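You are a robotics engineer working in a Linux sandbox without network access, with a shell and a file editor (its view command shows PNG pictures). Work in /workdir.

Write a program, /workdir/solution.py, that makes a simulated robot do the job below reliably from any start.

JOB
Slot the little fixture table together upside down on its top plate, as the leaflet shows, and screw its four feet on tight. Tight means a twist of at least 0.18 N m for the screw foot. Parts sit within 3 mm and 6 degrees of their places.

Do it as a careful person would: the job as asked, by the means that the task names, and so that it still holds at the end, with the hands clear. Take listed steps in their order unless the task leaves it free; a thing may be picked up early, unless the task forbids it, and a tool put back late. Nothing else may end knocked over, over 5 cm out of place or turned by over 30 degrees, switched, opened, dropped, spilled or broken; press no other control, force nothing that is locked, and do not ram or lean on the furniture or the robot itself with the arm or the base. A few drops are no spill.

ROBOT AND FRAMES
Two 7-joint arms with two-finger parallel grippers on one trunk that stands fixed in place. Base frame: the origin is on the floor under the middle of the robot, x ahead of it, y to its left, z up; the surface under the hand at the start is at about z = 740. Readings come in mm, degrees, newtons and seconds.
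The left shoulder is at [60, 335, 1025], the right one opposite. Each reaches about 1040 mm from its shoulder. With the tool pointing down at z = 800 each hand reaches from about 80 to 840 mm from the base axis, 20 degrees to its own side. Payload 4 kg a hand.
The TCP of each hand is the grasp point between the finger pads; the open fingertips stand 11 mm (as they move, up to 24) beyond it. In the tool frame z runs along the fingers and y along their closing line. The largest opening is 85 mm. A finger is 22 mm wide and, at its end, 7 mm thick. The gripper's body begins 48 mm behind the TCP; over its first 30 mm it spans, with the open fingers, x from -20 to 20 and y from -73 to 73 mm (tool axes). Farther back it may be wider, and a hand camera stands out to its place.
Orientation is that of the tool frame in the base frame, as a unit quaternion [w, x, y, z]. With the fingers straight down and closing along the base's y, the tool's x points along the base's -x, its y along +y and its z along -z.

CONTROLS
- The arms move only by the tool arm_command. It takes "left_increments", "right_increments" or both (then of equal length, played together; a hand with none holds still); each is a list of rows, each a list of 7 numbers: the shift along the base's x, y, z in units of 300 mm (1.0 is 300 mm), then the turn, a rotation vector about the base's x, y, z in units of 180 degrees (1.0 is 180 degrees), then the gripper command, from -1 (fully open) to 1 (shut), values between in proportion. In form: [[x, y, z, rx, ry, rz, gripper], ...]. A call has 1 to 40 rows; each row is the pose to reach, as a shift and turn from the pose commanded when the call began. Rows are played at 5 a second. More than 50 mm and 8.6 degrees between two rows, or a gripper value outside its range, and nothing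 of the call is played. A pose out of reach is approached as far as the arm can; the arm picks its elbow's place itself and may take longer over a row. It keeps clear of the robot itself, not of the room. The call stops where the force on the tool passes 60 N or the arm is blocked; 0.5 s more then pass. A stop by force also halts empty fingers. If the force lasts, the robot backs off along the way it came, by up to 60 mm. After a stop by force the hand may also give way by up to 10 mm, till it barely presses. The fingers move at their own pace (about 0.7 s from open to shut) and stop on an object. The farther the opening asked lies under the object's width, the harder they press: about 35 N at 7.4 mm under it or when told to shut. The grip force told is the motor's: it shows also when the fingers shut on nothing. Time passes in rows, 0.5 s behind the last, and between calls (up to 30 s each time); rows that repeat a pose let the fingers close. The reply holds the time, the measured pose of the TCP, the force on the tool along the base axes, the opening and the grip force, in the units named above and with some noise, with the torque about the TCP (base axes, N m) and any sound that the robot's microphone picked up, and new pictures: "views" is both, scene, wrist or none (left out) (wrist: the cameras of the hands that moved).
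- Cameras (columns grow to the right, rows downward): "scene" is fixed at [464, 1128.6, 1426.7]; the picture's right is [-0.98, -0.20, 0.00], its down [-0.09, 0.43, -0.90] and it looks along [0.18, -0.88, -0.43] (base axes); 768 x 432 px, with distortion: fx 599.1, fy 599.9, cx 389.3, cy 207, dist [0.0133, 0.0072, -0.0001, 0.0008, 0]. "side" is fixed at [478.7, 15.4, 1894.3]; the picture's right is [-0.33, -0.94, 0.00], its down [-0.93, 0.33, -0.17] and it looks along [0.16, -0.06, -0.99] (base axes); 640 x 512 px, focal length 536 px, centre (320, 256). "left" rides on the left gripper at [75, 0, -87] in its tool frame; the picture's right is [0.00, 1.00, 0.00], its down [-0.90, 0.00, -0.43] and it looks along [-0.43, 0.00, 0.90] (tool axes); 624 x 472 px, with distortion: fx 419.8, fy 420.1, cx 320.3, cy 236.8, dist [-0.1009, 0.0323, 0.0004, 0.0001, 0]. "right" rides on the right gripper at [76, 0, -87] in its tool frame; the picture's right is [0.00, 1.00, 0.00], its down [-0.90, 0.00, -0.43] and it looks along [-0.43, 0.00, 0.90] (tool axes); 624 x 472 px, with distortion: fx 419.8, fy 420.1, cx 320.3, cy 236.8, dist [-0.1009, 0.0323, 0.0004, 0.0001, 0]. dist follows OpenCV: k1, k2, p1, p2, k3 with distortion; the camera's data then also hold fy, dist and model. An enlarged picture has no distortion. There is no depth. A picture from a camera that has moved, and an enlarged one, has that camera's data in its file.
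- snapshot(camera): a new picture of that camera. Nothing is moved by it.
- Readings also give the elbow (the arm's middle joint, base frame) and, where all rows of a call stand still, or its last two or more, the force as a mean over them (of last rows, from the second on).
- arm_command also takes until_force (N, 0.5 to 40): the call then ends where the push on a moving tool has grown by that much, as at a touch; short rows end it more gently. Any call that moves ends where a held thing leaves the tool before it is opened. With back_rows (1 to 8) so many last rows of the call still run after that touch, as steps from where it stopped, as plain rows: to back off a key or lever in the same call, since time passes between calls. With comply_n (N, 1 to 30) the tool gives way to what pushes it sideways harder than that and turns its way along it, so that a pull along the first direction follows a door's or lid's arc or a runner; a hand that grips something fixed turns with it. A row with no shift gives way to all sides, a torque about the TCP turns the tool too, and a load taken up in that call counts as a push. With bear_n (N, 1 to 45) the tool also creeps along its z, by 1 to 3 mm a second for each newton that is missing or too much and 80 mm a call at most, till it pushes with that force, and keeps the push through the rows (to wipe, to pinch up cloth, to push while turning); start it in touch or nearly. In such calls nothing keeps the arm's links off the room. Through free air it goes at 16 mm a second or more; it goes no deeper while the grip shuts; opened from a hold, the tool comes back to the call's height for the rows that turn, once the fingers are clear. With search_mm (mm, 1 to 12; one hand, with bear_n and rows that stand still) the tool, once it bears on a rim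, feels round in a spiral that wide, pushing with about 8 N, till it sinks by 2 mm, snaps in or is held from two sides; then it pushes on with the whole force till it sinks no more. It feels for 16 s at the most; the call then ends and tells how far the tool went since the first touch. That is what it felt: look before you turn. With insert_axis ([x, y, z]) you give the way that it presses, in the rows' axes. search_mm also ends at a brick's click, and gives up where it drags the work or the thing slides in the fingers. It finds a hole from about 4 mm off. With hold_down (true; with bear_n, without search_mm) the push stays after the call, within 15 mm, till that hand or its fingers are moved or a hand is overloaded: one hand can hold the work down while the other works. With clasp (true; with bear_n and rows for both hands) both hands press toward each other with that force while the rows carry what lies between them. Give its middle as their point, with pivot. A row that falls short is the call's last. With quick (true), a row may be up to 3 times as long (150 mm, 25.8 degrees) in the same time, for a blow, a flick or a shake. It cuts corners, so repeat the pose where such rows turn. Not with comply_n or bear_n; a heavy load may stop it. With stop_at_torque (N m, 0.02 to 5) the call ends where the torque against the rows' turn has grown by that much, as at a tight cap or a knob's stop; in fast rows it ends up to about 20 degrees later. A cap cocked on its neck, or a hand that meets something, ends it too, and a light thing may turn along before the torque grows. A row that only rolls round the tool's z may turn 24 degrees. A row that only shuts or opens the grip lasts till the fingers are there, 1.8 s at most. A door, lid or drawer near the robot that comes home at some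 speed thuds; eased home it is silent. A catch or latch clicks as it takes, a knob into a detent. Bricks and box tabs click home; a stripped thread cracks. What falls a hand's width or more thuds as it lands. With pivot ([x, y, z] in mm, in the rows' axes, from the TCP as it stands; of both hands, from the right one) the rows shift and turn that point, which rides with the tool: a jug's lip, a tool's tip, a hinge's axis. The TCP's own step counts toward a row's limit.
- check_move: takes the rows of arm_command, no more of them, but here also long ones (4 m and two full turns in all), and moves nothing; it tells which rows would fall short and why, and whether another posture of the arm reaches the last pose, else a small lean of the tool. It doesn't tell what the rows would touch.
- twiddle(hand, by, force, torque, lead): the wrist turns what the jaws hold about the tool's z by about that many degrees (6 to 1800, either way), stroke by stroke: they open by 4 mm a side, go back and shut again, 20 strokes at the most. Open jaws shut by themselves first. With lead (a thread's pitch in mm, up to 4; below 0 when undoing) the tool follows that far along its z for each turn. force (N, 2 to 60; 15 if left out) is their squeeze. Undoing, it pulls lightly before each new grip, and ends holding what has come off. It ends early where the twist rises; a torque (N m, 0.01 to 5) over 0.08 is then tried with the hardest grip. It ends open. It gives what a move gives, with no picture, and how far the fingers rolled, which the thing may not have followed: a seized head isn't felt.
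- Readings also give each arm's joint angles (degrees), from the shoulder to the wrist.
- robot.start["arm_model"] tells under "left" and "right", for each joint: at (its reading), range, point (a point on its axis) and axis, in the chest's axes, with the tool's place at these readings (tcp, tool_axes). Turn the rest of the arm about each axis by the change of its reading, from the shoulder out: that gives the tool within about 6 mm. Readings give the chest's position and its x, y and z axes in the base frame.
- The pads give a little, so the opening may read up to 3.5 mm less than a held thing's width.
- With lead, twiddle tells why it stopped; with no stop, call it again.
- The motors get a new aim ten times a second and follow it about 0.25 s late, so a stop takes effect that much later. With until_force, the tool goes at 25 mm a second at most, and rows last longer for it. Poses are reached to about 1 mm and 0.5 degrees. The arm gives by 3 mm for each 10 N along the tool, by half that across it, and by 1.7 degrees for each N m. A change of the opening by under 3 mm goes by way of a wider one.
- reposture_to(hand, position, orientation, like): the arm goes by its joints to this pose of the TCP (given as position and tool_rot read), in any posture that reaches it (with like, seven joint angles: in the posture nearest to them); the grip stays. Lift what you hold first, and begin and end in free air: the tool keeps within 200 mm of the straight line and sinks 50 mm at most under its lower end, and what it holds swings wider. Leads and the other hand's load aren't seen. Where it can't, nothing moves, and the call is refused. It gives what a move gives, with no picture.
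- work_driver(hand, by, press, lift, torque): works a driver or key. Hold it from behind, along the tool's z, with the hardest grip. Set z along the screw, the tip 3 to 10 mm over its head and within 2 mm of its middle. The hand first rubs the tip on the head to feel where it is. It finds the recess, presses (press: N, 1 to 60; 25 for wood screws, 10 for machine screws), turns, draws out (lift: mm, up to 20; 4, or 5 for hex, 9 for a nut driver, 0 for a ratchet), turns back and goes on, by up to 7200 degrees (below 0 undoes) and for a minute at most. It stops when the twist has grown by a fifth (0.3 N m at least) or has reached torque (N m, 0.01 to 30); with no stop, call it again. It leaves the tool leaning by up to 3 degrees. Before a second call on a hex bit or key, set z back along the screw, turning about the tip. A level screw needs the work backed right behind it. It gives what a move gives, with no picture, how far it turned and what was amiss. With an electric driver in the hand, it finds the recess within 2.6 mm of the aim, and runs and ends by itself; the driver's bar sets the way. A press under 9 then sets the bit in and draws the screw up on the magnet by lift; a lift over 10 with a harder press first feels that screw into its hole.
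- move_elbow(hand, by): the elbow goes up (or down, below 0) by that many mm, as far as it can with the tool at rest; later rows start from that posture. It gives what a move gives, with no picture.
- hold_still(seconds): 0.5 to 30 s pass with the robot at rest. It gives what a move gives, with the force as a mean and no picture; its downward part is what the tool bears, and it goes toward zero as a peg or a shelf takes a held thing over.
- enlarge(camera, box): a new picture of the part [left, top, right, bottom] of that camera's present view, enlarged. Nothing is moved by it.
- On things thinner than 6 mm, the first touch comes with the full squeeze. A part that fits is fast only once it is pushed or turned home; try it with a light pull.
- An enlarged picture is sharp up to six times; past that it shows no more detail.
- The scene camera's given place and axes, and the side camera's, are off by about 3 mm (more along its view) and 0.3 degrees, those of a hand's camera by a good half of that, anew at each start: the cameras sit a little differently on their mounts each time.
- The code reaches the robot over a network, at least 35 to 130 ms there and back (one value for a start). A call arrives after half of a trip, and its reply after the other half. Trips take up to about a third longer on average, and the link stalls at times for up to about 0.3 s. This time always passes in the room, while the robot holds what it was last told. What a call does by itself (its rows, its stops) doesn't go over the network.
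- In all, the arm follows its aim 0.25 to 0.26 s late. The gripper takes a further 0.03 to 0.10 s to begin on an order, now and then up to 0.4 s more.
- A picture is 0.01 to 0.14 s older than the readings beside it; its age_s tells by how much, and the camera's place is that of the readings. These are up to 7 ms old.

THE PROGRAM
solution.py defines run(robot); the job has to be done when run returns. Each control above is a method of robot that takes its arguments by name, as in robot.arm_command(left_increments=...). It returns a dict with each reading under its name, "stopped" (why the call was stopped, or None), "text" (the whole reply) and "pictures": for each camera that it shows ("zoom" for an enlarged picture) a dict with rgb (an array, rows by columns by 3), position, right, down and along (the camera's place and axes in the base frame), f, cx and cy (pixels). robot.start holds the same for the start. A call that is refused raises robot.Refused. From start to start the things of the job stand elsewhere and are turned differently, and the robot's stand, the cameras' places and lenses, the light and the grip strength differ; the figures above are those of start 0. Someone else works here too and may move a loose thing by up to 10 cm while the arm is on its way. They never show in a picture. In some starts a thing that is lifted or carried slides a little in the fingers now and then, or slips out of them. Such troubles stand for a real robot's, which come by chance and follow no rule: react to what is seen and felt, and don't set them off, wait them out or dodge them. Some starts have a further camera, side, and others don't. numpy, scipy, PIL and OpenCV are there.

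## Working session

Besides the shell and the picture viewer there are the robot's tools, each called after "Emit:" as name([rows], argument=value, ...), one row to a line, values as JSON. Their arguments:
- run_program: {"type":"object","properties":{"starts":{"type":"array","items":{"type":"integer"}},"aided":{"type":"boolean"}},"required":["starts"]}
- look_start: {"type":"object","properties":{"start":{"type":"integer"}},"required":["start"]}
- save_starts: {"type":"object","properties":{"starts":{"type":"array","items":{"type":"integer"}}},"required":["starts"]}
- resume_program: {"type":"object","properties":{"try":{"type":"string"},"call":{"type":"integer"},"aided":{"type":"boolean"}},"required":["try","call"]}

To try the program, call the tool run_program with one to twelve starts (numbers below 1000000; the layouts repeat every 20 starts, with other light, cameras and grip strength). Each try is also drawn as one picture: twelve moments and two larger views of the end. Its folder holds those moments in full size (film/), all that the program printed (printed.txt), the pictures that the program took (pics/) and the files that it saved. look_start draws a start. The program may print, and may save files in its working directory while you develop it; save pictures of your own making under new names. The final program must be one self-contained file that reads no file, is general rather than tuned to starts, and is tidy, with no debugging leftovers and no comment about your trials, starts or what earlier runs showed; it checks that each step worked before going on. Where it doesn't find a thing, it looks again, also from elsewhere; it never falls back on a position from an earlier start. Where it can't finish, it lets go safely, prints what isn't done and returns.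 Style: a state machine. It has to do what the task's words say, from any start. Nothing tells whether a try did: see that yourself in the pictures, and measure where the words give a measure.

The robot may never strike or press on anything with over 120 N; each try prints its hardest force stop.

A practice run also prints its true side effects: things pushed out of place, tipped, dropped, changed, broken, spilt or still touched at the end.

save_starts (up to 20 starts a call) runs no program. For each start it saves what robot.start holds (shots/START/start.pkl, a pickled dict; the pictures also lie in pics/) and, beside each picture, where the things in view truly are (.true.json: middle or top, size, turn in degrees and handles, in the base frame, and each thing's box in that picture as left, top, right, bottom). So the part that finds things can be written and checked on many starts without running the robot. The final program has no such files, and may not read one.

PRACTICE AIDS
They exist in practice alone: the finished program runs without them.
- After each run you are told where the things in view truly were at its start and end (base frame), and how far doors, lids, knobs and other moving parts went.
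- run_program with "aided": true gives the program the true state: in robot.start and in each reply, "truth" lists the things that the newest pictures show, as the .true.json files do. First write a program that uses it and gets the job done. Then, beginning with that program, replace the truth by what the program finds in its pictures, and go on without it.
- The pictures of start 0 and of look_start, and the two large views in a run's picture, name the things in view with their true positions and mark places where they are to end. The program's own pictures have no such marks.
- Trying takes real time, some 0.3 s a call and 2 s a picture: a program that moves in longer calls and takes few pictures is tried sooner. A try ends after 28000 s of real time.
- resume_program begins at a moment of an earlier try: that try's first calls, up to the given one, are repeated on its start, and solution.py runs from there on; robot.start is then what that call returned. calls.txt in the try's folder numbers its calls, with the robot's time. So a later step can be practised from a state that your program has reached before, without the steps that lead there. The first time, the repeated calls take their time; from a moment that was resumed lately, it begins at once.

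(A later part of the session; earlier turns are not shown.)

```bash
cd /workdir && cat src/00_head.py src/10_shapes.py src/15_hand.py
```

```text
"""Slot the fixture table together on its top plate and screw its four feet on.

Units are mm, degrees and newtons.  A pose is a 4 x 4 matrix in the robot's base frame.
"""
import itertools
from collections import namedtuple
from functools import cached_property, lru_cache

import cv2
import numpy as np
from scipy import ndimage
from scipy.spatial.transform import Rotation

X, Y, Z = np.eye(3)
BENCH_HEIGHT = 740.0


# ---------------------------------------------------------------- poses

def shift(x=0.0, y=0.0, z=0.0):
    pose = np.eye(4)
    pose[:3, 3] = x, y, z
    return pose


def turn(axis, degrees=1.0):
    pose = np.eye(4)
    pose[:3, :3] = cv2.Rodrigues(np.radians(degrees) * np.asarray(axis, float))[0]
    return pose


def inverse(pose):
    return np.linalg.inv(pose)


def carry(pose, points):
    """Points of a pose's own frame in the frame outside; a stack of poses gives a stack."""
    points = np.asarray(points, float)
    origin = pose[..., :3, 3] if points.ndim == 1 else pose[..., None, :3, 3]
    return points @ np.swapaxes(pose[..., :3, :3], -1, -2) + origin


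def nudged(pose, step):
    """The pose shifted by step[:3] and turned about its origin by the vector step[3:]."""
    moved = turn(step[3:6]) @ pose
    moved[:3, 3] = pose[:3, 3] + step[:3]
    return moved


def raised(pose, height):
    return shift(z=height) @ pose


def step_between(start, end):
    rotation = Rotation.from_matrix(end[:3, :3] @ start[:3, :3].T)
    return np.r_[end[:3, 3] - start[:3, 3], rotation.as_rotvec(degrees=True)]


def heading(pose):
    return np.degrees(np.arctan2(pose[1, 0], pose[0, 0]))


def unit(vector):
    return vector / np.maximum(np.linalg.norm(vector, axis=-1, keepdims=True), 1e-12)


def length(vector):
    return np.linalg.norm(vector, axis=-1)


def angle_between(a, b):
    return np.degrees(np.arccos(np.clip(np.sum(unit(a) * unit(b), axis=-1), -1, 1)))


def swing_between(start, end):
    """The rotation vector of the least turn from one direction to another."""
    return unit(np.cross(start, end)) * angle_between(start, end)


def wrapped(degrees, period=360.0):
    return (degrees + period / 2) % period - period / 2


def in_batches(function, poses, size=4000):
    return np.concatenate([function(poses[first:first + size]) for first in range(0, len(poses), size)] or [[]])

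# ---------------------------------------------------------------- shapes

def rectangle(half_x, half_y, x=0.0, y=0.0):
    return np.array([[-1, -1], [1, -1], [1, 1], [-1, 1]]) * [half_x, half_y] + [x, y]


def circle(radius, x=0.0, y=0.0, sides=24):
    angles = np.arange(sides) * 2 * np.pi / sides
    return np.c_[np.cos(angles), np.sin(angles)] * radius / np.cos(np.pi / sides) + [x, y]


def rounded(half_x, half_y, radius):
    angles = np.radians(np.add.outer((180, 270, 0, 90), (0, 30, 60, 90)))
    middles = rectangle(half_x - radius, half_y - radius)[:, None]
    return (middles + radius * np.stack([np.cos(angles), np.sin(angles)], axis=-1)).reshape(-1, 2)


def rim(outline, z, facing=1, spacing=5.0):
    """Edge samples round a level face, which lies to the left of its outline.

    A sample is a point, the edge's direction and the normals of the two faces that meet there.
    """
    samples = []
    corners = np.c_[outline, np.full(len(outline), z)]
    for start, end in zip(corners, np.roll(corners, -1, axis=0)):
        count = max(1, round(length(end - start) / spacing))
        along = unit(end - start)
        for share in (np.arange(count) + 0.5) / count:
            samples.append([start + share * (end - start), along, np.cross(along, Z), facing * Z])
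    return np.array(samples)


def uprights(outline, low, high, spacing=5.0):
    """Edge samples along z through the corners of an outline."""
    walls = unit(np.cross(np.c_[np.roll(outline, -1, axis=0) - outline, np.zeros(len(outline))], Z))
    count = max(1, round((high - low) / spacing))
    return np.array([[[*corner, low + (high - low) * (k + 0.5) / count], Z, before, after]
                     for corner, before, after in zip(outline, np.roll(walls, 1, axis=0), walls)
                     for k in range(count)])


def prism(outline, low, high, spacing=5.0):
    """Edge samples of an outline drawn out along z."""
    return np.concatenate([rim(outline, high, 1, spacing), rim(outline, low, -1, spacing),
                           uprights(outline, low, high, spacing)])


def rib_edges(outline, holes):
    """Edge samples of a rib that stands on its edge, from its outline in x and z."""
    edges = [prism(np.array(outline, float), -2, 2, 4.0)]
    edges += [rim(circle(8, x, sides=16)[::-1], 2 * side, side)[:, [0, 1, 3, 3]]
              for x in holes for side in (1, -1)]
    return [np.concatenate(edges) @ turn(X, 90)[:3, :3].T]


def notched_side(half_length, notches):
    """A rib's notched side, as its lower side from left to right."""
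    notch = np.array([[-4.8, -18], [-2.3, -14], [-2.3, 0.3], [2.3, 0.3], [2.3, -14], [4.8, -18]])
    return np.vstack([[-half_length, -14], [2.5 - half_length, -18],
                      *[notch + [x, 0] for x in notches],
                      [half_length - 2.5, -18], [half_length, -14]])


def block(half_x, half_y, low, high, x=0.0, y=0.0, rounding=0.0):
    """A box, as its middle, its half sizes and the radius of its upright edges."""
    return [x, y, (low + high) / 2, half_x, half_y, (high - low) / 2, rounding]


def peg(radius, low, high, x=0.0, y=0.0):
    return block(radius, radius, low, high, x, y, radius)


def skin_of(blocks, spacing):
    """Points that cover the surface of the blocks."""
    skin = []
    for box in np.asarray(blocks, float):
        half, rounding = box[3:6], box[6]
        ticks = [np.linspace(-h, h, int(np.ceil(2 * h / spacing)) + 1) for h in half]
        points = np.stack(np.meshgrid(*ticks), axis=-1).reshape(-1, 3)
        points = points[np.any(np.abs(points) > half - 1e-6, axis=1)]
        core = np.clip(points[:, :2], rounding - half[:2], half[:2] - rounding)
        out = points[:, :2] - core
        points[:, :2] = core + unit(out) * np.minimum(length(out), rounding)[:, None]
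        skin.append(points + box[:3])
    return np.concatenate(skin)


def rests(base, period, step, tilts=()):
    """One way of lying: for each heading, the turns of the tilts that it may take on uneven ground."""
    return [np.array([turn(Z, yaw) @ turn(Y, tilt) @ base for tilt in (0, *tilts, *np.negative(tilts))])
            for yaw in np.arange(0, period, step)]


class Shape:
    """A kind of rigid thing.

    Edge samples are for the cameras and blocks for keeping clear of it.  The points of its spine
    show one of its colours from all sides.
    """

    def __init__(self, name, edges, blocks, colours=(), spine=((0, 0, 0),), ways_to_lie=()):
        self.name = name
        self.edges = np.concatenate(edges) if edges else np.zeros((0, 4, 3))
        bend = angle_between(self.edges[:, 2], self.edges[:, 3])
        self.smooth = (bend > 1) & (bend < 35)
        self.blocks = np.array(blocks, float)
        self.low = (self.blocks[:, :3] - self.blocks[:, 3:6]).min(axis=0)
        self.high = (self.blocks[:, :3] + self.blocks[:, 3:6]).max(axis=0)
        self.colours = colours
        self.spine = np.array(spine, float)
        self.ways_to_lie = ways_to_lie

    @lru_cache(maxsize=32)
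    def skin(self, spacing=8.0):
        return skin_of(self.blocks, spacing)

    def corners(self, margin=0.0):
        return np.array(list(itertools.product(*zip(self.low - margin, self.high + margin))))

    def facing(self, eyes, chosen=slice(None)):
        """Which edge samples show from these places, given in the shape's own frame."""
        edges = self.edges[chosen]
        first, second = (eyes @ edges[:, k].T > np.sum(edges[:, 0] * edges[:, k], axis=1)
                         for k in (2, 3))
        return np.where(self.smooth[chosen], first ^ second, first | second)


class Thing:
    """A shape at a pose; a doubtful one wants a closer look."""

    def __init__(self, shape, pose, doubtful=False):
        self.shape = shape
        self.pose = pose
        self.doubtful = doubtful

    @property
    def middle(self):
        return self.pose[:3, 3]

    def distance(self, points, limit=30.0):
        """How far the points lie from the thing (below 0 inside it), up to the limit."""
        local = carry(inverse(self.pose), points)
        result = np.full(local.shape[:-1], float(limit))
        near = np.all((local > self.shape.low - limit) & (local < self.shape.high + limit), axis=-1)
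        if near.any():
            boxes = self.shape.blocks
            out = np.abs(local[near][:, None] - boxes[:, :3]) - boxes[:, 3:6]
            flat = out[..., :2] + boxes[:, 6:]
            side = length(np.maximum(flat, 0)) + np.minimum(flat.max(axis=-1), 0) - boxes[:, 6]
            gaps = (np.hypot(np.maximum(side, 0), np.maximum(out[..., 2], 0))
                    + np.minimum(np.maximum(side, out[..., 2]), 0))
            result[near] = np.minimum(gaps.min(axis=1), limit)
        return result

    def hides(self, eye, points):
        """Whether the thing stands between the eye and each point."""
        back = inverse(self.pose)
        eye = carry(back, eye)
        rays = carry(back, points) - eye
        rays[np.abs(rays) < 1e-9] = 1e-9
        boxes = self.shape.blocks
        half = boxes[:, 3:6] - 0.1 - boxes[:, 6:] * [0.3, 0.3, 0]
        first = (boxes[:, :3] - half - eye) / rays[:, None]
        second = (boxes[:, :3] + half - eye) / rays[:, None]
        enter = np.minimum(first, second).max(axis=-1)
        leave = np.maximum(first, second).min(axis=-1)
        return np.any((enter < leave) & (leave > 0) & (enter < 1 - 0.5 / length(rays)[:, None]), axis=1)


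HIDDEN, WOOD, GREEN, RED, BLACK, GREY, WHITE, CREAM = range(8)
STEEL = (BLACK, GREY, WHITE)
UPRIGHT = np.eye(4)
SLIGHT_TILTS = (2, 4, 7, 10, 14, 19)
STEEP_TILTS = (5, 10, 17, 25, 34, 44)
LONG_RIB_X = (82.5, 47.5, -47.5, -82.5)
CROSS_RIB_Y = (-132.5, -97.5, 0.0, 97.5, 132.5)
CORNERS = ((65, -115), (65, 115), (-65, -115), (-65, 115))
SLOTS = list(itertools.product(LONG_RIB_X, (-65.4, 65.4)))
HOLES = list(itertools.product((-64.5, -21.5, 21.5, 64.5), (-115, -69, -23, 23, 69, 115)))
TAB = np.array([[-12, -18], [-12, -21.7], [-10.2, -23.5], [10.2, -23.5], [12, -21.7], [12, -18]])
RIB_RESTS = [way for roll in (0, 50, -50, 90, -90) for way in rests(turn(X, roll), 180, 2, SLIGHT_TILTS)]

PLATE = Shape(
    "top plate",
    [rim(rectangle(100, 150), 0, spacing=12)[:, [0, 1, 3, 3]]]
    + [rim(rectangle(4.3, 15.6, *at), 0, spacing=3) for at in SLOTS]
    + [rim(rectangle(2.2, 12.5, *at)[::-1], 0, spacing=4) for at in SLOTS]
    + [rim(circle(8, *at, sides=12)[::-1], 0) for at in HOLES],
    [block(100, 150, -6, 0)], (BLACK, GREY))
LONG_RIB = Shape(
    "long rib",
    rib_edges([[-144, -18], *TAB - [65, 0], *TAB + [65, 0], [144, -18],
               *-notched_side(144, CROSS_RIB_Y)], (-69, -23, 23, 69)),
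    [block(144, 2, -18, -0.3), block(12, 2, -23.5, -18, -65), block(12, 2, -23.5, -18, 65)]
    + [block(half, 2, -0.3, 18, side * x) for side in (-1, 1)
       for x, half in ((48.75, 46.45), (115, 15.2), (139.4, 4.6))],
    STEEL, [(x, 0, z) for x in (-120, -85, -46, 46, 85, 120) for z in (-10, 10)], RIB_RESTS)
CROSS_RIB = Shape(
    "cross rib",
    rib_edges([*notched_side(94, LONG_RIB_X[::-1]), [94, 18], [-94, 18]], (-21.5, 21.5)),
    [block(94, 2, 0.3, 18), block(45.2, 2, -18, 0.3)]
    + [block(half, 2, -18, 0.3, side * x) for side in (-1, 1) for x, half in ((65, 15.2), (89.4, 4.6))],
    STEEL, [(x, 0, z) for x in (-70, -38, 0, 38, 70) for z in (-10, 10)], RIB_RESTS)
LEG = Shape(
    "stub leg",
    [uprights(rounded(14.7, 14.7, 2), -39, 39), prism(circle(3.5, sides=12), 40, 58, 3.0)]
    + [rim(rectangle(14.2, 14.2), 40 * side, side) for side in (1, -1)],
    [block(14.8, 14.8, -40, 40, rounding=2.5), peg(4, 40, 58)],
    STEEL, [(side, side, z) for side in (-7, 7) for z in (-30, 0, 30)],
    rests(UPRIGHT, 90, 11.25) + rests(turn(Y, 90), 360, 7.5, STEEP_TILTS)
    + [way for lean in (15, 30, 45, 60) for way in rests(turn(Y, lean), 360, 15)])
BAR = Shape(
    "tie bar",
    [prism(rounded(78, 12, 5), -3, 3)]
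    + [rim(circle(4.5, x, sides=16)[::-1], 3 * side, side)[:, [0, 1, 3, 3]]
       for x in (-65, 65) for side in (1, -1)],
    [block(78, 12, -3, 3, rounding=5)],
    (RED,), [(x, 0, 0) for x in (-54, -27, 0, 27, 54)],
    rests(UPRIGHT, 180, 3, SLIGHT_TILTS + (26, 34)) + rests(turn(X, 90), 180, 3, SLIGHT_TILTS))
FOOT = Shape(
    "screw foot",
    [prism(circle(9, sides=12), -10, -6), prism(circle(16.2), -6, 6, 2.0), rim(circle(14.7), 9)],
    [peg(9, -10, -6), peg(17, -6, 6), peg(15, 6, 9)],
    (BLACK,), [(x, y, 0) for x, y in circle(12, sides=6)],
    [way for pitch in (0, 180, 90, -90) for way in rests(turn(Y, pitch), 180, 30, (12, 26, 42))])
LONG_RACK = Shape(
    "long rib rack",
    [rim(rectangle(150, 115), 0, spacing=10)[:, [0, 1, 3, 3]]],
    [block(150, 115, -12, 0)] + [block(5, 64, 0, 20, x, -42.5) for x in (-117, 117)], (GREEN,))
CROSS_RACK = Shape(
    "cross rib rack",
    [rim(rectangle(160, 128), 0, spacing=10)[:, [0, 1, 3, 3]]],
    [block(160, 128, -12, 0)] + [block(5, 82, 0, 18, x, 36) for x in (-120, 10)]
    + [peg(3, 0, 13, x, -100) for x in (-100, -30, 40, 110)]
    + [block(17, 4, 0, 7, x, y) for x in (83, 137) for y in (-9, 81)], (GREEN,))
LEAFLET = Shape(
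    "leaflet",
    [rim(rectangle(148.5, 210, 148.5), 0, spacing=8)],
    [block(148.5, 210, -40, 0, 148.5)], (WHITE, CREAM),
    [(x, y, 0) for x in (7, 40) for y in (-203, -110, 110, 203)])
BENCH_TOP = Thing(Shape("bench", [], [block(450, 800, -60, 0, 800)]), shift(z=BENCH_HEIGHT))
LEAFLET_LEAN = shift(z=4) @ turn(Y, -60)
RACKED = {LONG_RACK: [(LONG_RIB, shift(0, y, 26)) for y in (-95, -60, -25, 10)],
          CROSS_RACK: [(CROSS_RIB, shift(-55, y, 22)) for y in (106, 71, 36, 1, -34)]
          + [(BAR, shift(x, 36, 10) @ turn(Z, 90)) for x in (83, 137)]}

Seat = namedtuple("Seat", "shape pose")
SEATS = ([Seat(LONG_RIB, shift(x, 0, 18) @ turn(Z, 90)) for x in LONG_RIB_X]
         + [Seat(CROSS_RIB, shift(0, y, 18)) for y in CROSS_RIB_Y]
         + [Seat(LEG, shift(x, y, 40)) for x, y in CORNERS]
         + [Seat(BAR, shift(0, y, 83)) for y in (-115, 115)]
         + [Seat(FOOT, shift(x, y, 96)) for x, y in CORNERS])


@lru_cache(maxsize=4)
def table_shape(filled):
    """The plate together with the parts in these seats."""
    edges, blocks = [PLATE.edges], [PLATE.blocks]
    for shape, pose in (SEATS[number] for number in filled):
        edges.append(shape.edges @ pose[:3, :3].T + np.outer([1, 0, 0, 0], pose[:3, 3]))
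        boxes = shape.blocks
        blocks.append(np.c_[carry(pose, boxes[:, :3]), boxes[:, 3:6] @ np.abs(pose[:3, :3].T), boxes[:, 6]])
    return Shape("table", edges, np.concatenate(blocks), STEEL)


# ---------------------------------------------------------------- the hand and its grasps

DOWN = turn(Y, 180)
BACKED_OFF = shift(z=-58)
HOVER = 20.0
WIDEST = 85.0
HALF_PAD = 11.0
HAND_BODY = [block(20, 70, -92, -48), peg(44, -340, -92), block(22, 20, -125, -78, 80),
             block(22, 46, -175, -122, 60), block(12, 20, -125, -78, -44)]

Grasp = namedtuple("Grasp", "pose width opening cost square thin")
Handling = namedtuple("Handling", "grasps period entry lean rests")


def finger_reach(opening):
    """How far the fingertips stand beyond the TCP at this opening."""
    return np.sqrt(57.15 ** 2 - (opening / 2 - 5) ** 2) - 32.8


def finger_blocks(opening):
    """Tips, fingers, knuckles and the links behind them, in pairs."""
    tip, inner = finger_reach(opening), opening / 2
    return [block(half, (outer - start) / 2, tip - high, tip - low, 0, side * (inner + (outer + start) / 2))
            for half, start, outer, low, high in ((HALF_PAD, 0, 7.5, 0, 6), (HALF_PAD, 0, 14, 6, 39),
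                                                  (18, 1, 33, 39, 62), (19, 10, max(64 - inner, 33), 56, 72))
            for side in (-1, 1)]


def hand_shape(opening):
    return Shape("hand", [], finger_blocks(opening) + HAND_BODY)


def halo(blocks, margin):
    """Points at a margin round the blocks, so close that nothing thin gets between them."""
    return skin_of(np.add(blocks, [0, 0, 0, margin, margin, margin, margin]), 2 * margin + 3)


@lru_cache(maxsize=64)
def hand_skin(*openings):
    """Points round the hand at each of these openings."""
    fingers = np.array([finger_blocks(opening) for opening in set(openings)])
    return np.concatenate([halo(fingers[:, first:last].reshape(-1, 7), margin)
                           for first, last, margin in ((0, 2, 1.2), (2, 4, 2.0), (4, 8, 5.0))]
                          + [halo(HAND_BODY, 10.0)])


def clearance(skin, poses, obstacles, limit=30.0):
    """For each of a stack of poses, the least distance between the skin and the obstacles."""
    def least(batch):
        points = carry(batch, skin)
        low, high = points.min(axis=(0, 1)) - limit, points.max(axis=(0, 1)) + limit
        gaps = np.full(len(batch), float(limit))
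        for thing, corners in zip(obstacles, bounds):
            if np.all((corners.min(axis=0) < high) & (corners.max(axis=0) > low)):
                gaps = np.minimum(gaps, thing.distance(points, limit).min(axis=-1))
        return gaps

    bounds = [carry(thing.pose, thing.shape.corners()) for thing in obstacles]
    return in_batches(least, np.reshape(poses, (-1, 4, 4)), 4)


def both_ways(angles):
    return sorted({*angles, *np.negative(angles)})


def pinches(frames, width, depth, tilts, skews=(0,), cost=0.0):
    """Grasps from above each frame that shut along its y, the pads reaching so deep under its origin.

    A tilt leans the hand about the closing line and a skew across it.  A grasp with no depth is
    for a thin thing: the fingertips feel for the ground beside it.
    """
    grasps = []
    for frame, tilt, skew, roll in itertools.product(frames, both_ways(tilts), both_ways(skews), (0, 180)):
        corner = HALF_PAD * np.sign(tilt)
        pose = (frame @ turn(X, skew) @ shift(corner * max(0, 1 - abs(tilt) / 45), 0, -depth) @ turn(Y, tilt)
                @ shift(-corner, 0, finger_reach(width)) @ DOWN @ turn(Z, roll))
        awkwardness = cost + abs(frame[0, 3]) / 10 + (tilt / 22) ** 2 + abs(skew) / 4
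        grasps.append(Grasp(pose, width, width + (18 if depth else 9), awkwardness, abs(skew) < 5, not depth))
    return grasps


def along_length(offsets, rolls):
    return [shift(x) @ turn(X, roll) for x in both_ways(offsets) for roll in rolls]


RIB_GRASPS = (pinches(along_length((0, 22), (0, 180)), 4, 4, (0, 10, 20, 30, 38))
              + pinches(along_length((0, 22), (90, -90)), 36, 0, (0, 12), (0, 8)))
BAR_GRASPS = (pinches(along_length((0, 22), (0,)), 24, 0, (0, 8, 16, 24), (0, 4, 8, 12, 16, 20))
              + pinches(along_length((22,), (90, -90)), 6, 4, (0, 15, 30)))
LEG_SIDES = [turn(Z, yaw) @ shift(z=10) @ turn(Y, 90) for yaw in range(0, 360, 90)]
LEG_GRASPS = (pinches([shift(z=20) @ turn(Z, yaw) for yaw in (0, 90)], 30, 12, (0, 10, 20, 30, 40, 50))
              + pinches(LEG_SIDES, 30, 11, (0, 20, 35, 45, 55))
              + pinches(LEG_SIDES, 30, 3, (0, 25, 45), (0, 10, 20), cost=2.0)
              + pinches([shift(z=z) @ side for z in (20, -20, -38) for side in LEG_SIDES], 30, 6,
                        (0, 30, 45), (0, 12), cost=4.0))
FOOT_FACES = [turn(Z, yaw) @ turn(Y, pitch) for yaw in range(0, 180, 15) for pitch in (0, 180)]
FOOT_RIMS = [turn(Z, yaw) @ turn(X, 90) for yaw in range(0, 360, 15)]
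FOOT_GRASPS = (pinches(FOOT_FACES, 34, 6.5, (0, 12, 24, 36, 48, 58))
               + pinches(FOOT_FACES, 34, 1.5, (0, 24), cost=2.0)
               + pinches([frame @ turn(Z, 90) for frame in FOOT_RIMS[::2]], 34, 8, (0,), cost=2.0)
               + pinches(FOOT_RIMS, 19, 6, (0,), cost=3.0) + pinches(FOOT_RIMS, 19, -2, (0,), cost=5.0))

# For each part: its grasps, the turn after which it looks the same, how deep it goes into its
# seat, how far the hand may lean there, and the ways in which it may be set down on the bench.
HANDLING = {
    LONG_RIB: Handling(RIB_GRASPS, 180, 5.5, 40, along_length((0,), (90, -90))),
    CROSS_RIB: Handling(RIB_GRASPS, 180, 36.0, 40, along_length((0,), (90, -90))),
    LEG: Handling(LEG_GRASPS, 90, 36.0, 32, [UPRIGHT] + [turn(Y, 90) @ turn(Z, yaw) for yaw in range(0, 360, 90)]),
    BAR: Handling(BAR_GRASPS, 180, 18.0, 26, [UPRIGHT]),
    FOOT: Handling(FOOT_GRASPS, 90, 12.0, 2, [UPRIGHT, turn(Y, 180)]),
}
```

```bash
cd /workdir && cat src/50_plan.py
```

```text
# ---------------------------------------------------------------- the way of a part to its seat

STEEPEST_LEAN = 62.0
REGRASP_COST = 8.0
MEETINGS = np.array([shift(x, y, 950) @ turn(vector) for x in (600, 690) for y in (-140, 0, 140)
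                     for vector in Rotation.random(500, random_state=0).as_rotvec(degrees=True)])

# A part is taken by the arm with the grasp.  It then goes to the rest, or to the meeting where
# the other arm takes it with the second grasp, or else to its seat.
Transfer = namedtuple("Transfer", "arm grasp rest meeting second", defaults=(None, None, None))


def cheapest(costs, count):
    """The indices of up to so many finite costs, from the lowest on."""
    order = np.argsort(costs, axis=None)[:min(count, np.isfinite(costs).sum())]
    return zip(*np.unravel_index(order, costs.shape))


def has_room(grasp, pose, obstacles):
    """Whether a hand can come, shut, open and go, where it holds a part at this pose."""
    tool = pose @ grasp.pose
    return clearance(hand_skin(grasp.opening, grasp.width), [tool, tool @ BACKED_OFF], obstacles, 1.0).min() > 0


def turns_of(shape, pose):
    return np.array([pose @ turn(Z, yaw) for yaw in range(0, 360, HANDLING[shape].period)])


@lru_cache(maxsize=None)
def grasps_of(shape):
    """The grasps at which the part itself keeps clear of the hand's body."""
    grasps = HANDLING[shape].grasps
    gaps = clearance(halo(HAND_BODY, 10.0), [grasp.pose for grasp in grasps], [Thing(shape, UPRIGHT)])
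    return list(itertools.compress(grasps, gaps > 0))


class Planner:
    """Finds how the arms bring one part to a seat, if need be by way of the bench or the other hand.

    A table of costs has a row for each arm and a column for each grasp.
    """

    def __init__(self, arms, bench, part, goals, keep_out, for_later):
        self.arms, self.bench, self.part, self.goals = arms, bench, part, goals
        self.keep_out, self.for_later = keep_out, for_later
        self.handling = HANDLING[part.shape]
        self.obstacles = bench.obstacles(part)
        self.grasps = grasps_of(part.shape)
        self.poses, _, _, self.costs, self.square, _ = map(np.array, zip(*self.grasps))

    def holding(self, pose, obstacles, lift=25.0, lean=STEEPEST_LEAN):
        """The costs of holding the part at this pose and lifting it from there."""
        tools = pose @ self.poses
        costs = np.array([np.maximum(arm.strain(tools), arm.strain(raised(tools, lift))) for arm in self.arms])
        costs = np.where(angle_between(tools[:, :3, 2], -Z) < lean, costs, np.inf)
        for column in np.flatnonzero(np.isfinite(costs).any(axis=0) & bool(obstacles)):
            if not has_room(self.grasps[column], pose, obstacles):
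                costs[:, column] = np.inf
        return costs

    @cached_property
    def picking(self):
        """The costs of picking the part up; a grasp like one that has failed costs more."""
        tools = self.part.pose @ self.poses
        failures = sum((length(tools[:, :3, 3] - failed[:3, 3]) < 20) * (angle_between(tools[:, :3, 2], failed[:3, 2]) < 15)
                       * (abs(tools[:, :3, 1] @ failed[:3, 1]) > 0.9) for failed in self.bench.mishaps)
        return self.holding(self.part.pose, self.obstacles) + self.costs + 2.0 * failures

    @cached_property
    def seating(self):
        obstacles = [] if self.for_later else self.obstacles
        return np.min([self.holding(pose, obstacles, self.handling.entry + HOVER, self.handling.lean)
                       for goal in self.goals for pose in turns_of(self.part.shape, goal)], axis=0)

    @cached_property
    def rests(self):
        """Free poses on the bench, and for each the tables of costs of taking and of leaving it there."""
        poses, taking, leaving = [], [], []
        for free in self.bench.free_rests(self.part.shape, self.bench.things(self.part) + self.keep_out):
            near = np.min([length(free[:, :2, 3] - arm.shoulder[:2]) for arm in self.arms], axis=0) < 760
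            free = np.random.default_rng(0).permutation(free[near])[:250 if poses else 1000]
            costs = np.full((len(free), 2, len(self.grasps)), np.inf, np.float32)
            for column, grasp in enumerate(self.grasps if len(free) else []):
                tools = free @ grasp.pose
                floor = carry(free[0], self.part.shape.skin())[:, 2].min()
                if (angle_between(tools[0, :3, 2], -Z) < STEEPEST_LEAN
                        and carry(tools[0], hand_skin(grasp.opening))[:, 2].min() > floor):
                    costs[:, :, column] = np.transpose([arm.strain(raised(tools, HOVER)) for arm in self.arms])
            tall = np.ptp(carry(free, self.part.shape.corners())[..., 2], axis=1) > 32
            poses.append(free)
            taking.append(np.where(self.square, costs + self.costs.astype(np.float32), np.float32(np.inf)))
            leaving.append(np.where(self.square | ~tall[:, None, None], costs, np.float32(np.inf)))
        return [np.concatenate(each) for each in (poses, taking, leaving)]

    @cached_property
    def onward(self):
        """What it costs to get to the seat from each of the rests, and from each hold."""
        _, taking, leaving = self.rests
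        from_hold = self.seating.astype(np.float32)
        for _ in range(3):
            from_rest = (taking + from_hold).min(axis=(1, 2)) + REGRASP_COST
            from_hold = np.minimum(from_hold, (leaving + from_rest[:, None, None]).min(axis=0, initial=np.inf))
        return from_rest, from_hold

    def outlook(self):
        """A rough cost of the part's whole way, by which to choose among parts."""
        return min((self.picking + self.seating).min(), self.picking.min() + 3 * REGRASP_COST)

    def direct(self, entry):
        for row, column in cheapest(entry + self.seating, 0 if self.for_later else 1):
            return Transfer(self.arms[row], self.grasps[column])
        return None

    def by_the_bench(self, entry, dead_end=np.inf):
        """The best transfer to a rest; one with no way on from it costs dead_end."""
        poses, taking, leaving = self.rests
        from_rest, from_hold = self.onward
        detours = length(poses[:, :3, 3] - self.part.middle) + length(poses[:, :3, 3] - self.goals[0][:3, 3])
        arriving = leaving + entry.astype(np.float32)
        brinks = np.maximum(130 - self.bench.inland.ravel()[cell_of(poses[:, :3, 3])], 0)
        costs = arriving.min(axis=(1, 2)) + np.minimum(from_rest, dead_end) + detours / 400 + brinks / 30
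        for number, in cheapest(costs, 300):
            (row, column), = cheapest(arriving[number], 1)
            ways_on = [self.grasps[later] for _, later in cheapest(taking[number] + from_hold, 3)]
            if has_room(self.grasps[column], poses[number], self.obstacles) and (
                    not ways_on or any(has_room(grasp, poses[number], self.obstacles) for grasp in ways_on)):
                return Transfer(self.arms[row], self.grasps[column], poses[number])
        return None

    def by_the_other_hand(self, entry, onward):
        """The best transfer to the other hand, whose holds cost so much from there on."""
        for row, column in cheapest(entry, 60):
            giver, grasp = self.arms[row], self.grasps[column]
            hand = Thing(hand_shape(grasp.opening), grasp.pose)
            apart = angle_between(self.poses[:, :3, 2], grasp.pose[:3, 2])
            costs = np.where(self.square & (apart > 80), onward[1 - row] + self.costs - apart / 60, np.inf)
            for later, in cheapest(costs, 40):
                second = self.grasps[later]
                if not has_room(second, UPRIGHT, [hand]):
                    continue
                strains = sum(arm.strain(MEETINGS @ (hold.pose @ back)) for back in (UPRIGHT, BACKED_OFF)
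                              for arm, hold in ((giver, grasp), (giver.other, second)))
                for number, in cheapest(strains, 20):
                    if all(has_room(hold, raised(MEETINGS[number], -40), self.obstacles) for hold in (grasp, second)):
                        if clearance(self.part.shape.skin(), MEETINGS[number], self.obstacles)[0] > 25:
                            return Transfer(giver, grasp, None, MEETINGS[number], second)
        return None

    def transfer(self, entry):
        """The first transfer on the part's way, from holds that cost so much to come by; or None."""
        if np.isinf(entry).all():
            return None
        return (self.direct(entry) or self.by_the_bench(entry) or self.by_the_other_hand(entry, self.onward[1])
                or self.by_the_bench(entry, 10 * REGRASP_COST))

    def way_out(self, entry):
        """The first transfer toward any rest at all; or None."""
        return (self.by_the_bench(entry, 10 * REGRASP_COST)
                or self.by_the_other_hand(entry, self.rests[2].min(axis=0, initial=np.inf)))

    def anew(self):
        """The same planner, with its costs yet to be worked out."""
        return Planner(self.arms, self.bench, self.part, self.goals, self.keep_out, self.for_later)

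    def hold_of(self, arm):
        """The table of costs for the part as this arm holds it."""
        return np.where([[each is arm and grasp is arm.grasp for grasp in self.grasps] for each in self.arms],
                        0.0, np.inf)
```

```bash
cd /workdir && cat src/60_job.py | head -420
```

```text
# ---------------------------------------------------------------- the job

MOST_SETBACKS, MOST_ERRANDS, MOST_ATTEMPTS, MOST_STROKES = 14, 200, 5, 18
PITCH = 1.25
STROKE = 210.0
TIGHT = 0.28
TURNING_HAND = Shape("turning hand", [], [peg(106, -175, -78), peg(75, -92, -15)])


def hook(arm, plate):
    """The pose at which the arm's fingertips stand on the bench behind the plate's far edge."""
    for lean in range(14, 46):
        pose = (plate @ shift(106, 100 * arm.side, -6) @ turn(Z, 180) @ turn(Y, lean) @ DOWN
                @ shift(HALF_PAD, 0, -finger_reach(30)))
        if np.isfinite(arm.strain(raised(pose, HOVER))):
            break
    return pose


def building_site(arms, plate):
    """The plate's pose once it is near enough for a hand to stand upright over each of its corners."""
    tools = np.array([shift(x, y, 140) @ DOWN for x, y in CORNERS])
    far_rib = shift(LONG_RIB_X[0], 0, 70)
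    for pull in range(0, 160, 2):
        site = plate @ shift(-pull)
        corners = np.min([arm.posture(site @ tools)[0] for arm in arms], axis=0)
        leaning = [arm.posture(site @ far_rib @ turn(X, -30 * arm.side) @ DOWN)[0] for arm in arms]
        if max(*corners, *leaning) < LONGEST_STRETCH - 18:
            break
    return site


def stroke(start, axis, degrees):
    """Rows that turn the tool from the start down a thread round the upright through the axis point."""
    return [shift(*axis) @ shift(z=-PITCH * angle / 360) @ turn(Z, -angle) @ shift(*-axis) @ start
            for angle in np.linspace(0, degrees, int(abs(degrees) / 22) + 2)]


def wound_back(arm, poses):
    """That one of the tool's poses which leaves the wrist a full stroke."""
    return np.argmin(abs(arm.posture(poses)[2] + STROKE / 2))


class Job:
    """The state machine.  Each state is a method that does its step, checks it and gives the next state."""

    def __init__(self, robot):
        self.rig = Rig(robot)
        self.arms = self.rig.arms
        self.bench = Bench()
        self.mover = Mover(self.arms, self.bench)
        self.home = None
        self.trouble_spot = None
        self.view_is_stale = True
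        self.setbacks = self.fumbles = self.errands = self.pulls = 0
        self.planner = self.transfer = self.seat = self.slack_foot = None

    def run(self):
        state, most_filled = self.survey, 0
        while state:
            try:
                state = state()
            except Setback as setback:
                print(f"Setback: {setback}.")
                self.setbacks += 1
                if state == self.finish:
                    break
                state = self.recover if self.setbacks < MOST_SETBACKS + MOST_ATTEMPTS else self.finish
            if len(self.bench.filled) > most_filled:
                most_filled, self.setbacks = len(self.bench.filled), 0
                for arm in self.arms:
                    arm.dead_ends.clear()
        self.report()

    def report(self):
        for shape in HANDLING:
            if self.bench.open_seats(shape):
                print(f"Not done: {len(self.bench.open_seats(shape))} x {shape.name} not fitted.")
        if self.slack_foot is not None:
            print("Not done: a screw foot is not tight.")

    @property
    def carrier(self):
        return next((arm for arm in self.arms if arm.held), None)

    @property
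    def site(self):
        """Where the table is built: where its plate lies, unless that has yet to be drawn near."""
        plate = self.bench.plate
        if self.bench.filled or self.pulls >= MOST_ATTEMPTS:
            return plate
        site = building_site(self.arms, plate @ turn(Z, heading(self.home) - heading(plate)))
        return site if length(site[:3, 3] - plate[:3, 3]) > 10 else plate

    @property
    def pull(self):
        return length(self.site[:3, 3] - self.bench.plate[:3, 3])

    def corridor(self):
        """The room that the table takes up, on its way nearer and while it is built."""
        half = self.pull / 2
        return Thing(Shape("corridor", [], [block(100 + half, 150, -6, 110, -half)]), self.bench.plate)

    # ------------------------------------------------------------ looking

    def survey(self):
        """Look over the bench and find everything on it."""
        bench = self.bench
        pictures = self.mover.sweep()
        for arm in self.arms:
            arm.wood = wood_colour([picture for picture in pictures if picture.arm is arm])
        guess, _ = find_board(PLATE, pictures, [])
        if self.home is None:
            bench.plate = guess
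            bench.fixtures = list(filter(None, [find_leaflet(pictures, bench.things())]))
            pictures += self.align_cameras(pictures)
        if not bench.follow_table(pictures, guesses=[guess]):
            raise Setback("the top plate is not to be seen")
        if self.home is None:
            self.home = bench.plate
        if all(SEATS[number].shape is LONG_RIB for number in bench.filled):
            bench.filled = frozenset(number for number in bench.filled if bench.is_seated(number, pictures))
        self.find_parts(pictures)
        self.count_fallen_into_place()
        self.view_is_stale = False
        return self.choose

    def find_parts(self, pictures):
        """Take stock, with close looks at what is doubtful and a second sweep for what is missing."""
        bench, visited, swept = self.bench, [], False
        spots = [] if self.trouble_spot is None else [self.trouble_spot]
        for _ in range(4):
            for spot in spots:
                if all(length(spot - earlier) > 70 for earlier in visited):
                    pictures += self.mover.look(self.mover.nearer_arm(spot), spot)
                    visited.append(spot)
            bench.take_stock(pictures)
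            spots = [part.middle for part in bench.loose
                     if part.doubtful and all(length(part.middle - earlier) > 70 for earlier in visited)]
            if not swept and any(map(bench.missing, HANDLING)):
                pictures, swept = pictures + self.mover.sweep(), True
            elif not spots:
                break

    def align_cameras(self, earlier=()):
        """Calibrate both hands' cameras on the plate; gives the pictures taken for it."""
        bench = self.bench
        pictures = [picture for arm in self.arms for picture in self.mover.look(arm, bench.plate[:3, 3])]
        for _ in range(4):
            bench.plate = calibrate(self.arms, bench.plate, [*earlier, *pictures], bench.loose)
        return pictures

    def count_fallen_into_place(self):
        bench = self.bench
        for part in list(bench.loose):
            for number in bench.open_seats(part.shape) if part.shape is not FOOT else []:
                goals = turns_of(part.shape, bench.plate @ SEATS[number].pose)
                misses = length(carry(goals, part.shape.spine) - carry(part.pose, part.shape.spine))
                if misses.max(axis=1).min() < 3:
                    bench.loose.remove(part)
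                    bench.filled |= {number}

    def side_pictures(self, worker, part):
        """Pictures of a part at the worker's hand from both cameras."""
        return [worker.other.picture(carry(part.pose, part.shape.corners(40))), worker.picture()]

    def measure_hold(self, arm, pictures):
        """Find how the part sits in the fingers, where it may have slid."""
        shape, others, tool = arm.held.shape, self.bench.things(), arm.pose
        freedom = in_axes(tool, [5, 0.3, 5, 0.1 if arm.grasp.square else 8, 0.1 if shape is FOOT else 5, 0.3])
        swing = 0 if shape is FOOT else min(6.0, 400 / length(shape.high))
        fits = [fit(shape, arm.load.pose, pictures, others, freedom)]
        for span in (7, 14, 28):
            steps = grid_of_steps(in_axes(tool, [span, 0, min(span, 12), 0, swing * span / 10, 0])[::2], (21, 11, 9))
            fits.append(fit(shape, slide_onto(shape, arm.load.pose, pictures, others, steps), pictures, others, freedom))
            best = max(fits, key=lambda each: each[1] - 0.01 * length(each[0][:3, 3] - arm.load.middle))
            if best[1] > PLAIN or span > length(shape.high) / 2:
                break
        if best[1] < SURE:
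            raise Setback(f"the {shape.name} does not show in the {arm.name} hand as it should")
        arm.held.pose = inverse(tool) @ best[0]

    # ------------------------------------------------------------ deciding

    def choose(self):
        """Decide what comes next: clearing the way, bringing the plate near, or the next seat."""
        bench = self.bench
        self.errands += 1
        if self.errands > MOST_ERRANDS:
            return self.finish
        if self.view_is_stale:
            return self.survey
        if self.slack_foot is not None:
            return self.tighten
        if not bench.open_seats():
            return self.push_back
        self.seat = bench.open_seats()[0]
        shape = SEATS[self.seat].shape
        parts = self.parts_in_the_way()
        if not parts and self.pull:
            return self.draw_near
        parts = parts or [part for part in bench.loose if part.shape is shape]
        if not parts:
            raise Setback(f"no {shape.name} is to be seen")
        neighbours = [other for other in bench.loose if other.shape in (LEG, FOOT)
                      and any(0 < length(other.middle - part.middle) < 150 for part in parts)]
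        if self.plan(parts, None if self.pull else shape) or self.plan(neighbours, None):
            return self.fetch
        self.trouble_spot = parts[0].middle
        raise Setback(f"no hand can take the {parts[0].shape.name}")

    def parts_in_the_way(self):
        """Loose parts where the table is to be, where the hands pull it, or leaning on other parts."""
        bench, corridor = self.bench, self.corridor()
        hooks = [hook(arm, bench.plate) for arm in self.arms]
        flat_parts = [part for part in bench.loose if part.shape not in (LEG, FOOT)]
        return [part for part in bench.loose
                if clearance(part.shape.skin(), part.pose, [corridor], 50.0)[0] < (40 if part.shape is LEG else 10)
                or self.pull and clearance(hand_skin(30), hooks, [part]).min() < 5
                or part not in flat_parts and clearance(part.shape.skin(4.0), part.pose, flat_parts)[0] < 4]

    def plan(self, parts, due):
        """Settle on the cheapest transfer of one of the parts; those not of the due shape go aside."""
        plate, planners = self.site, []
        for part in parts:
            seats = [self.seat] if part.shape is due else self.bench.open_seats(part.shape)
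            planners.append(Planner(self.arms, self.bench, part, [plate @ SEATS[number].pose for number in seats],
                                    self.keep_out(), part.shape is not due))
        for self.planner in sorted(planners, key=Planner.outlook):
            self.transfer = self.planner.transfer(self.planner.picking)
            if self.transfer:
                return True
        return False

    def keep_out(self):
        hooks = [Thing(hand_shape(30), hook(arm, self.bench.plate)) for arm in self.arms if self.pull]
        return [self.corridor(), *hooks]

    def deliver(self):
        """Decide where the part in the hand goes; after two setbacks with it, it is set down first."""
        hold = self.planner.hold_of(self.carrier)
        self.transfer = self.planner.transfer(hold) if self.fumbles < 2 else self.planner.way_out(hold)
        if self.transfer is None:
            raise Setback(f"there is no place for the {self.carrier.held.shape.name}")
        if self.transfer.rest is not None:
            return self.set_down
        if self.transfer.meeting is not None:
            return self.hand_over
        return self.start_thread if self.carrier.held.shape is FOOT else self.slot_in

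    # ------------------------------------------------------------ moving the plate

    def draw_near(self):
        """Pull the plate into reach by its far edge, with both hands."""
        bench, site = self.bench, self.site
        self.pulls += 1
        way = step_between(bench.plate, site @ shift(-13))
        plates = [nudged(bench.plate, way * share) for share in np.linspace(0, 1, int(length(way) / 4) + 2)]
        routes = {}
        for arm in self.arms:
            start = hook(arm, bench.plate)
            self.mover.travel(arm, raised(start, HOVER), 30)
            if not arm.move(raised(start, -8), pace=3, until_force=3):
                raise Setback("a hand does not feel the bench behind the plate")
            ground = arm.aim[2, 3] - start[2, 3]
            routes[arm] = [raised(start, ground - 4), *(raised(hook(arm, plate), ground - 8) for plate in plates),
                           *(raised(hook(arm, site @ shift(back)), ground + back) for back in (-8, -4, 0, 3))]
        self.rig.play(routes)
        for arm in self.arms:
            arm.lift(70)
        guesses, middle = plates[::-3], site[:3, 3]
        if not bench.follow_table(self.mover.look(self.mover.nearer_arm(middle), middle, ROUND[2:3]), (), guesses):
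            raise Setback("the plate is not where it was pulled to")
        if not self.pull:
            self.align_cameras()
        return self.choose

    def push_back(self):
        """Push the finished table back to where its plate lay."""
        bench = self.bench
        if self.home[0, 3] - bench.plate[0, 3] < 3:
            return self.finish
        touch = (shift(LONG_RIB_X[-1] - 2, 0, 14) @ turn(Z, 180) @ turn(Y, 6) @ DOWN
                 @ shift(-HALF_PAD, 0, -finger_reach(WIDEST)))
        arm = self.mover.nearer_arm(bench.plate[:3, 3])
        ready = bench.plate @ shift(-10) @ touch
        self.mover.park(arm.other)
        self.mover.travel(arm, raised(ready, 60), WIDEST)
        if arm.move(ready, pace=5, until_force=8):
            raise Setback("the hand met something on its way down to push the table")
        goal = self.home @ touch
        stopped = arm.move(bench.plate @ touch, goal, pace=5, until_force=40)
        for _ in range(MOST_ATTEMPTS):
            lag = step_between(arm.pose, goal) * [1, 1, 0, 0, 0, 1]
            if stopped or length(lag) < 1:
                break
            stopped = arm.move(nudged(arm.aim, 0.8 * lag), pace=3, until_force=30)
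        bench.plate = nudged(self.home, step_between(goal, arm.pose) * [1, 1, 0, 0, 0, 1])
        self.home = bench.plate
        arm.move(bench.plate @ shift(-10) @ touch, pace=8)
        arm.lift(120)
        return self.finish

    # ------------------------------------------------------------ moving the parts

    def fetch(self):
        """Go to the chosen part, see that it is still there, and pick it up."""
        part, arm, grasp = self.planner.part, self.transfer.arm, self.transfer.grasp
        self.trouble_spot, expected = part.middle, part.pose
        self.mover.travel(arm, arm.within_reach(part.pose @ grasp.pose @ BACKED_OFF), grasp.opening)
        if not self.bench.follow_part(part, [arm.picture()]):
            raise Setback(f"the {part.shape.name} is no longer where it was seen")
        if length(step_between(expected, part.pose)) > 4:
            return self.choose
        self.bench.loose.remove(part)
        self.fumbles = 0
        self.take(arm, part, grasp, grasp.thin)
        arm.lift(45)
        return self.deliver

    def take(self, arm, part, grasp, feel):
        """Shut the hand on the part; with feel, as low as the ground beside it allows."""
        tool = part.pose @ grasp.pose
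        self.bench.mishaps.append(tool)
        stopped = arm.move(tool @ shift(z=-40), tool @ shift(z=6 * grasp.thin), pace=5, until_force=4 if feel else 9)
        if stopped and carry(inverse(tool), arm.pose[:3, 3])[2] < -4:
            raise Setback(f"the {arm.name} hand met something on its way to the {part.shape.name}")
        if stopped:
            arm.move(arm.aim @ shift(z=finger_reach(grasp.opening) - finger_reach(grasp.width)))
        arm.grip(0)
        arm.grasp = grasp
        if not -max(2.0, grasp.width / 8) < arm.width - grasp.width < (3 if grasp.square else 10):
            arm.let_go()
            raise Setback(f"the {arm.name} hand has not got hold of the {part.shape.name}")
        self.bench.mishaps.pop()
        arm.held = Thing(part.shape, inverse(grasp.pose))
        arm.held.pose[::2, 3] = (inverse(arm.pose) @ part.pose)[::2, 3]

    def hand_over(self):
        """Pass the part to the other hand."""
        giver, taker, grasp = self.carrier, self.carrier.other, self.transfer.second
        self.mover.travel(giver, self.transfer.meeting @ giver.grasp.pose)
        self.mover.travel(taker, self.transfer.meeting @ grasp.pose @ BACKED_OFF, grasp.opening + 10)
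        self.measure_hold(giver, [taker.picture(), giver.picture()])
        self.take(taker, giver.load, grasp, False)
        giver.let_go()
        self.mover.park(giver)
        return self.deliver

    def set_down(self):
        """Leave the part at its rest on the bench."""
        arm = self.carrier
        part, tool = Thing(arm.held.shape, self.transfer.rest), self.transfer.rest @ inverse(arm.held.pose)
        self.mover.travel(arm, arm.within_reach(raised(tool, 2 * HOVER)))
        arm.move(arm.within_reach(raised(tool, -HOVER)), pace=4, until_force=5)
        self.bench.loose.append(part)
        self.trouble_spot = part.middle
        arm.let_go()
        if not self.bench.follow_part(part, [arm.picture()], 16.0):
            raise Setback(f"the {part.shape.name} did not stay as it was set down")
        return self.choose

    # ------------------------------------------------------------ fitting the parts

    def line_up(self, arm, place, keep_out=()):
        """Hold the part just over where it enters its place on the plate, going by both cameras."""
        bench, entry = self.bench, HANDLING[arm.held.shape].entry
        self.mover.travel(arm, arm.within_reach(raised(bench.plate @ place, entry + HOVER) @ inverse(arm.held.pose)))
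        self.mover.watch(arm, arm.load, [Thing(shape, arm.pose) for shape in keep_out])
        for _ in range(MOST_ATTEMPTS):
            pictures = self.side_pictures(arm, arm.load)
            if not bench.follow_table(pictures, [arm.load]):
                raise Setback("the table is no longer where it was")
            self.measure_hold(arm, pictures)
            over = raised(bench.plate @ place, entry + 6)
            if length(step_between(arm.load.pose, over)[:5]) < 2:
                break
            if arm.move(over @ inverse(arm.held.pose), pace=5, until_force=9):
                raise Setback(f"the {arm.held.shape.name} met something over its seat")
            arm.trim(0.5)
        return bench.plate @ place @ inverse(arm.held.pose)

    def slot_in(self):
        """Lower the part into its seat, feeling for the way in where it catches, and let go."""
        arm, bench = self.carrier, self.bench
        shape = arm.held.shape
        entry = HANDLING[shape].entry
        place = min(turns_of(shape, SEATS[self.seat].pose), key=lambda way: (
            arm.strain(bench.plate @ way @ arm.grasp.pose)
            + 100 * (not has_room(arm.grasp, bench.plate @ way, bench.things()))))
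        for _ in range(MOST_ATTEMPTS):
            tool = self.line_up(arm, place)
            arm.move(raised(tool, entry + 3), raised(tool, -6), pace=2.5, until_force=8)
            if self.is_home(arm, place):
                return self.release
            arm.play([arm.aim] * 2, bear_n=11, search_mm=3, insert_axis=[0, 0, -1])
            if self.is_home(arm, place):
                return self.release
            arm.aim = arm.pose
            arm.lift(entry + HOVER - rise(arm.load, bench.plate @ place))
            arm.trim()
        raise Setback(f"the {shape.name} does not go into its seat")

    def is_home(self, arm, place):
        """Whether the hand's height and the pictures agree that the held part is down in its seat."""
        if rise(arm.load, self.bench.plate @ place) > 4.5:
            return False
        pictures = self.side_pictures(arm, arm.load)
        return self.bench.follow_table(pictures, [arm.load]) and self.bench.is_seated(self.seat, pictures)

    def release(self):
        """Let go of the seated part and see that it stays."""
        arm = self.carrier
        part = arm.load
        self.trouble_spot = part.middle
        self.bench.filled |= {self.seat}
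        arm.let_go()
        if not self.bench.is_seated(self.seat, self.side_pictures(arm, part)):
```

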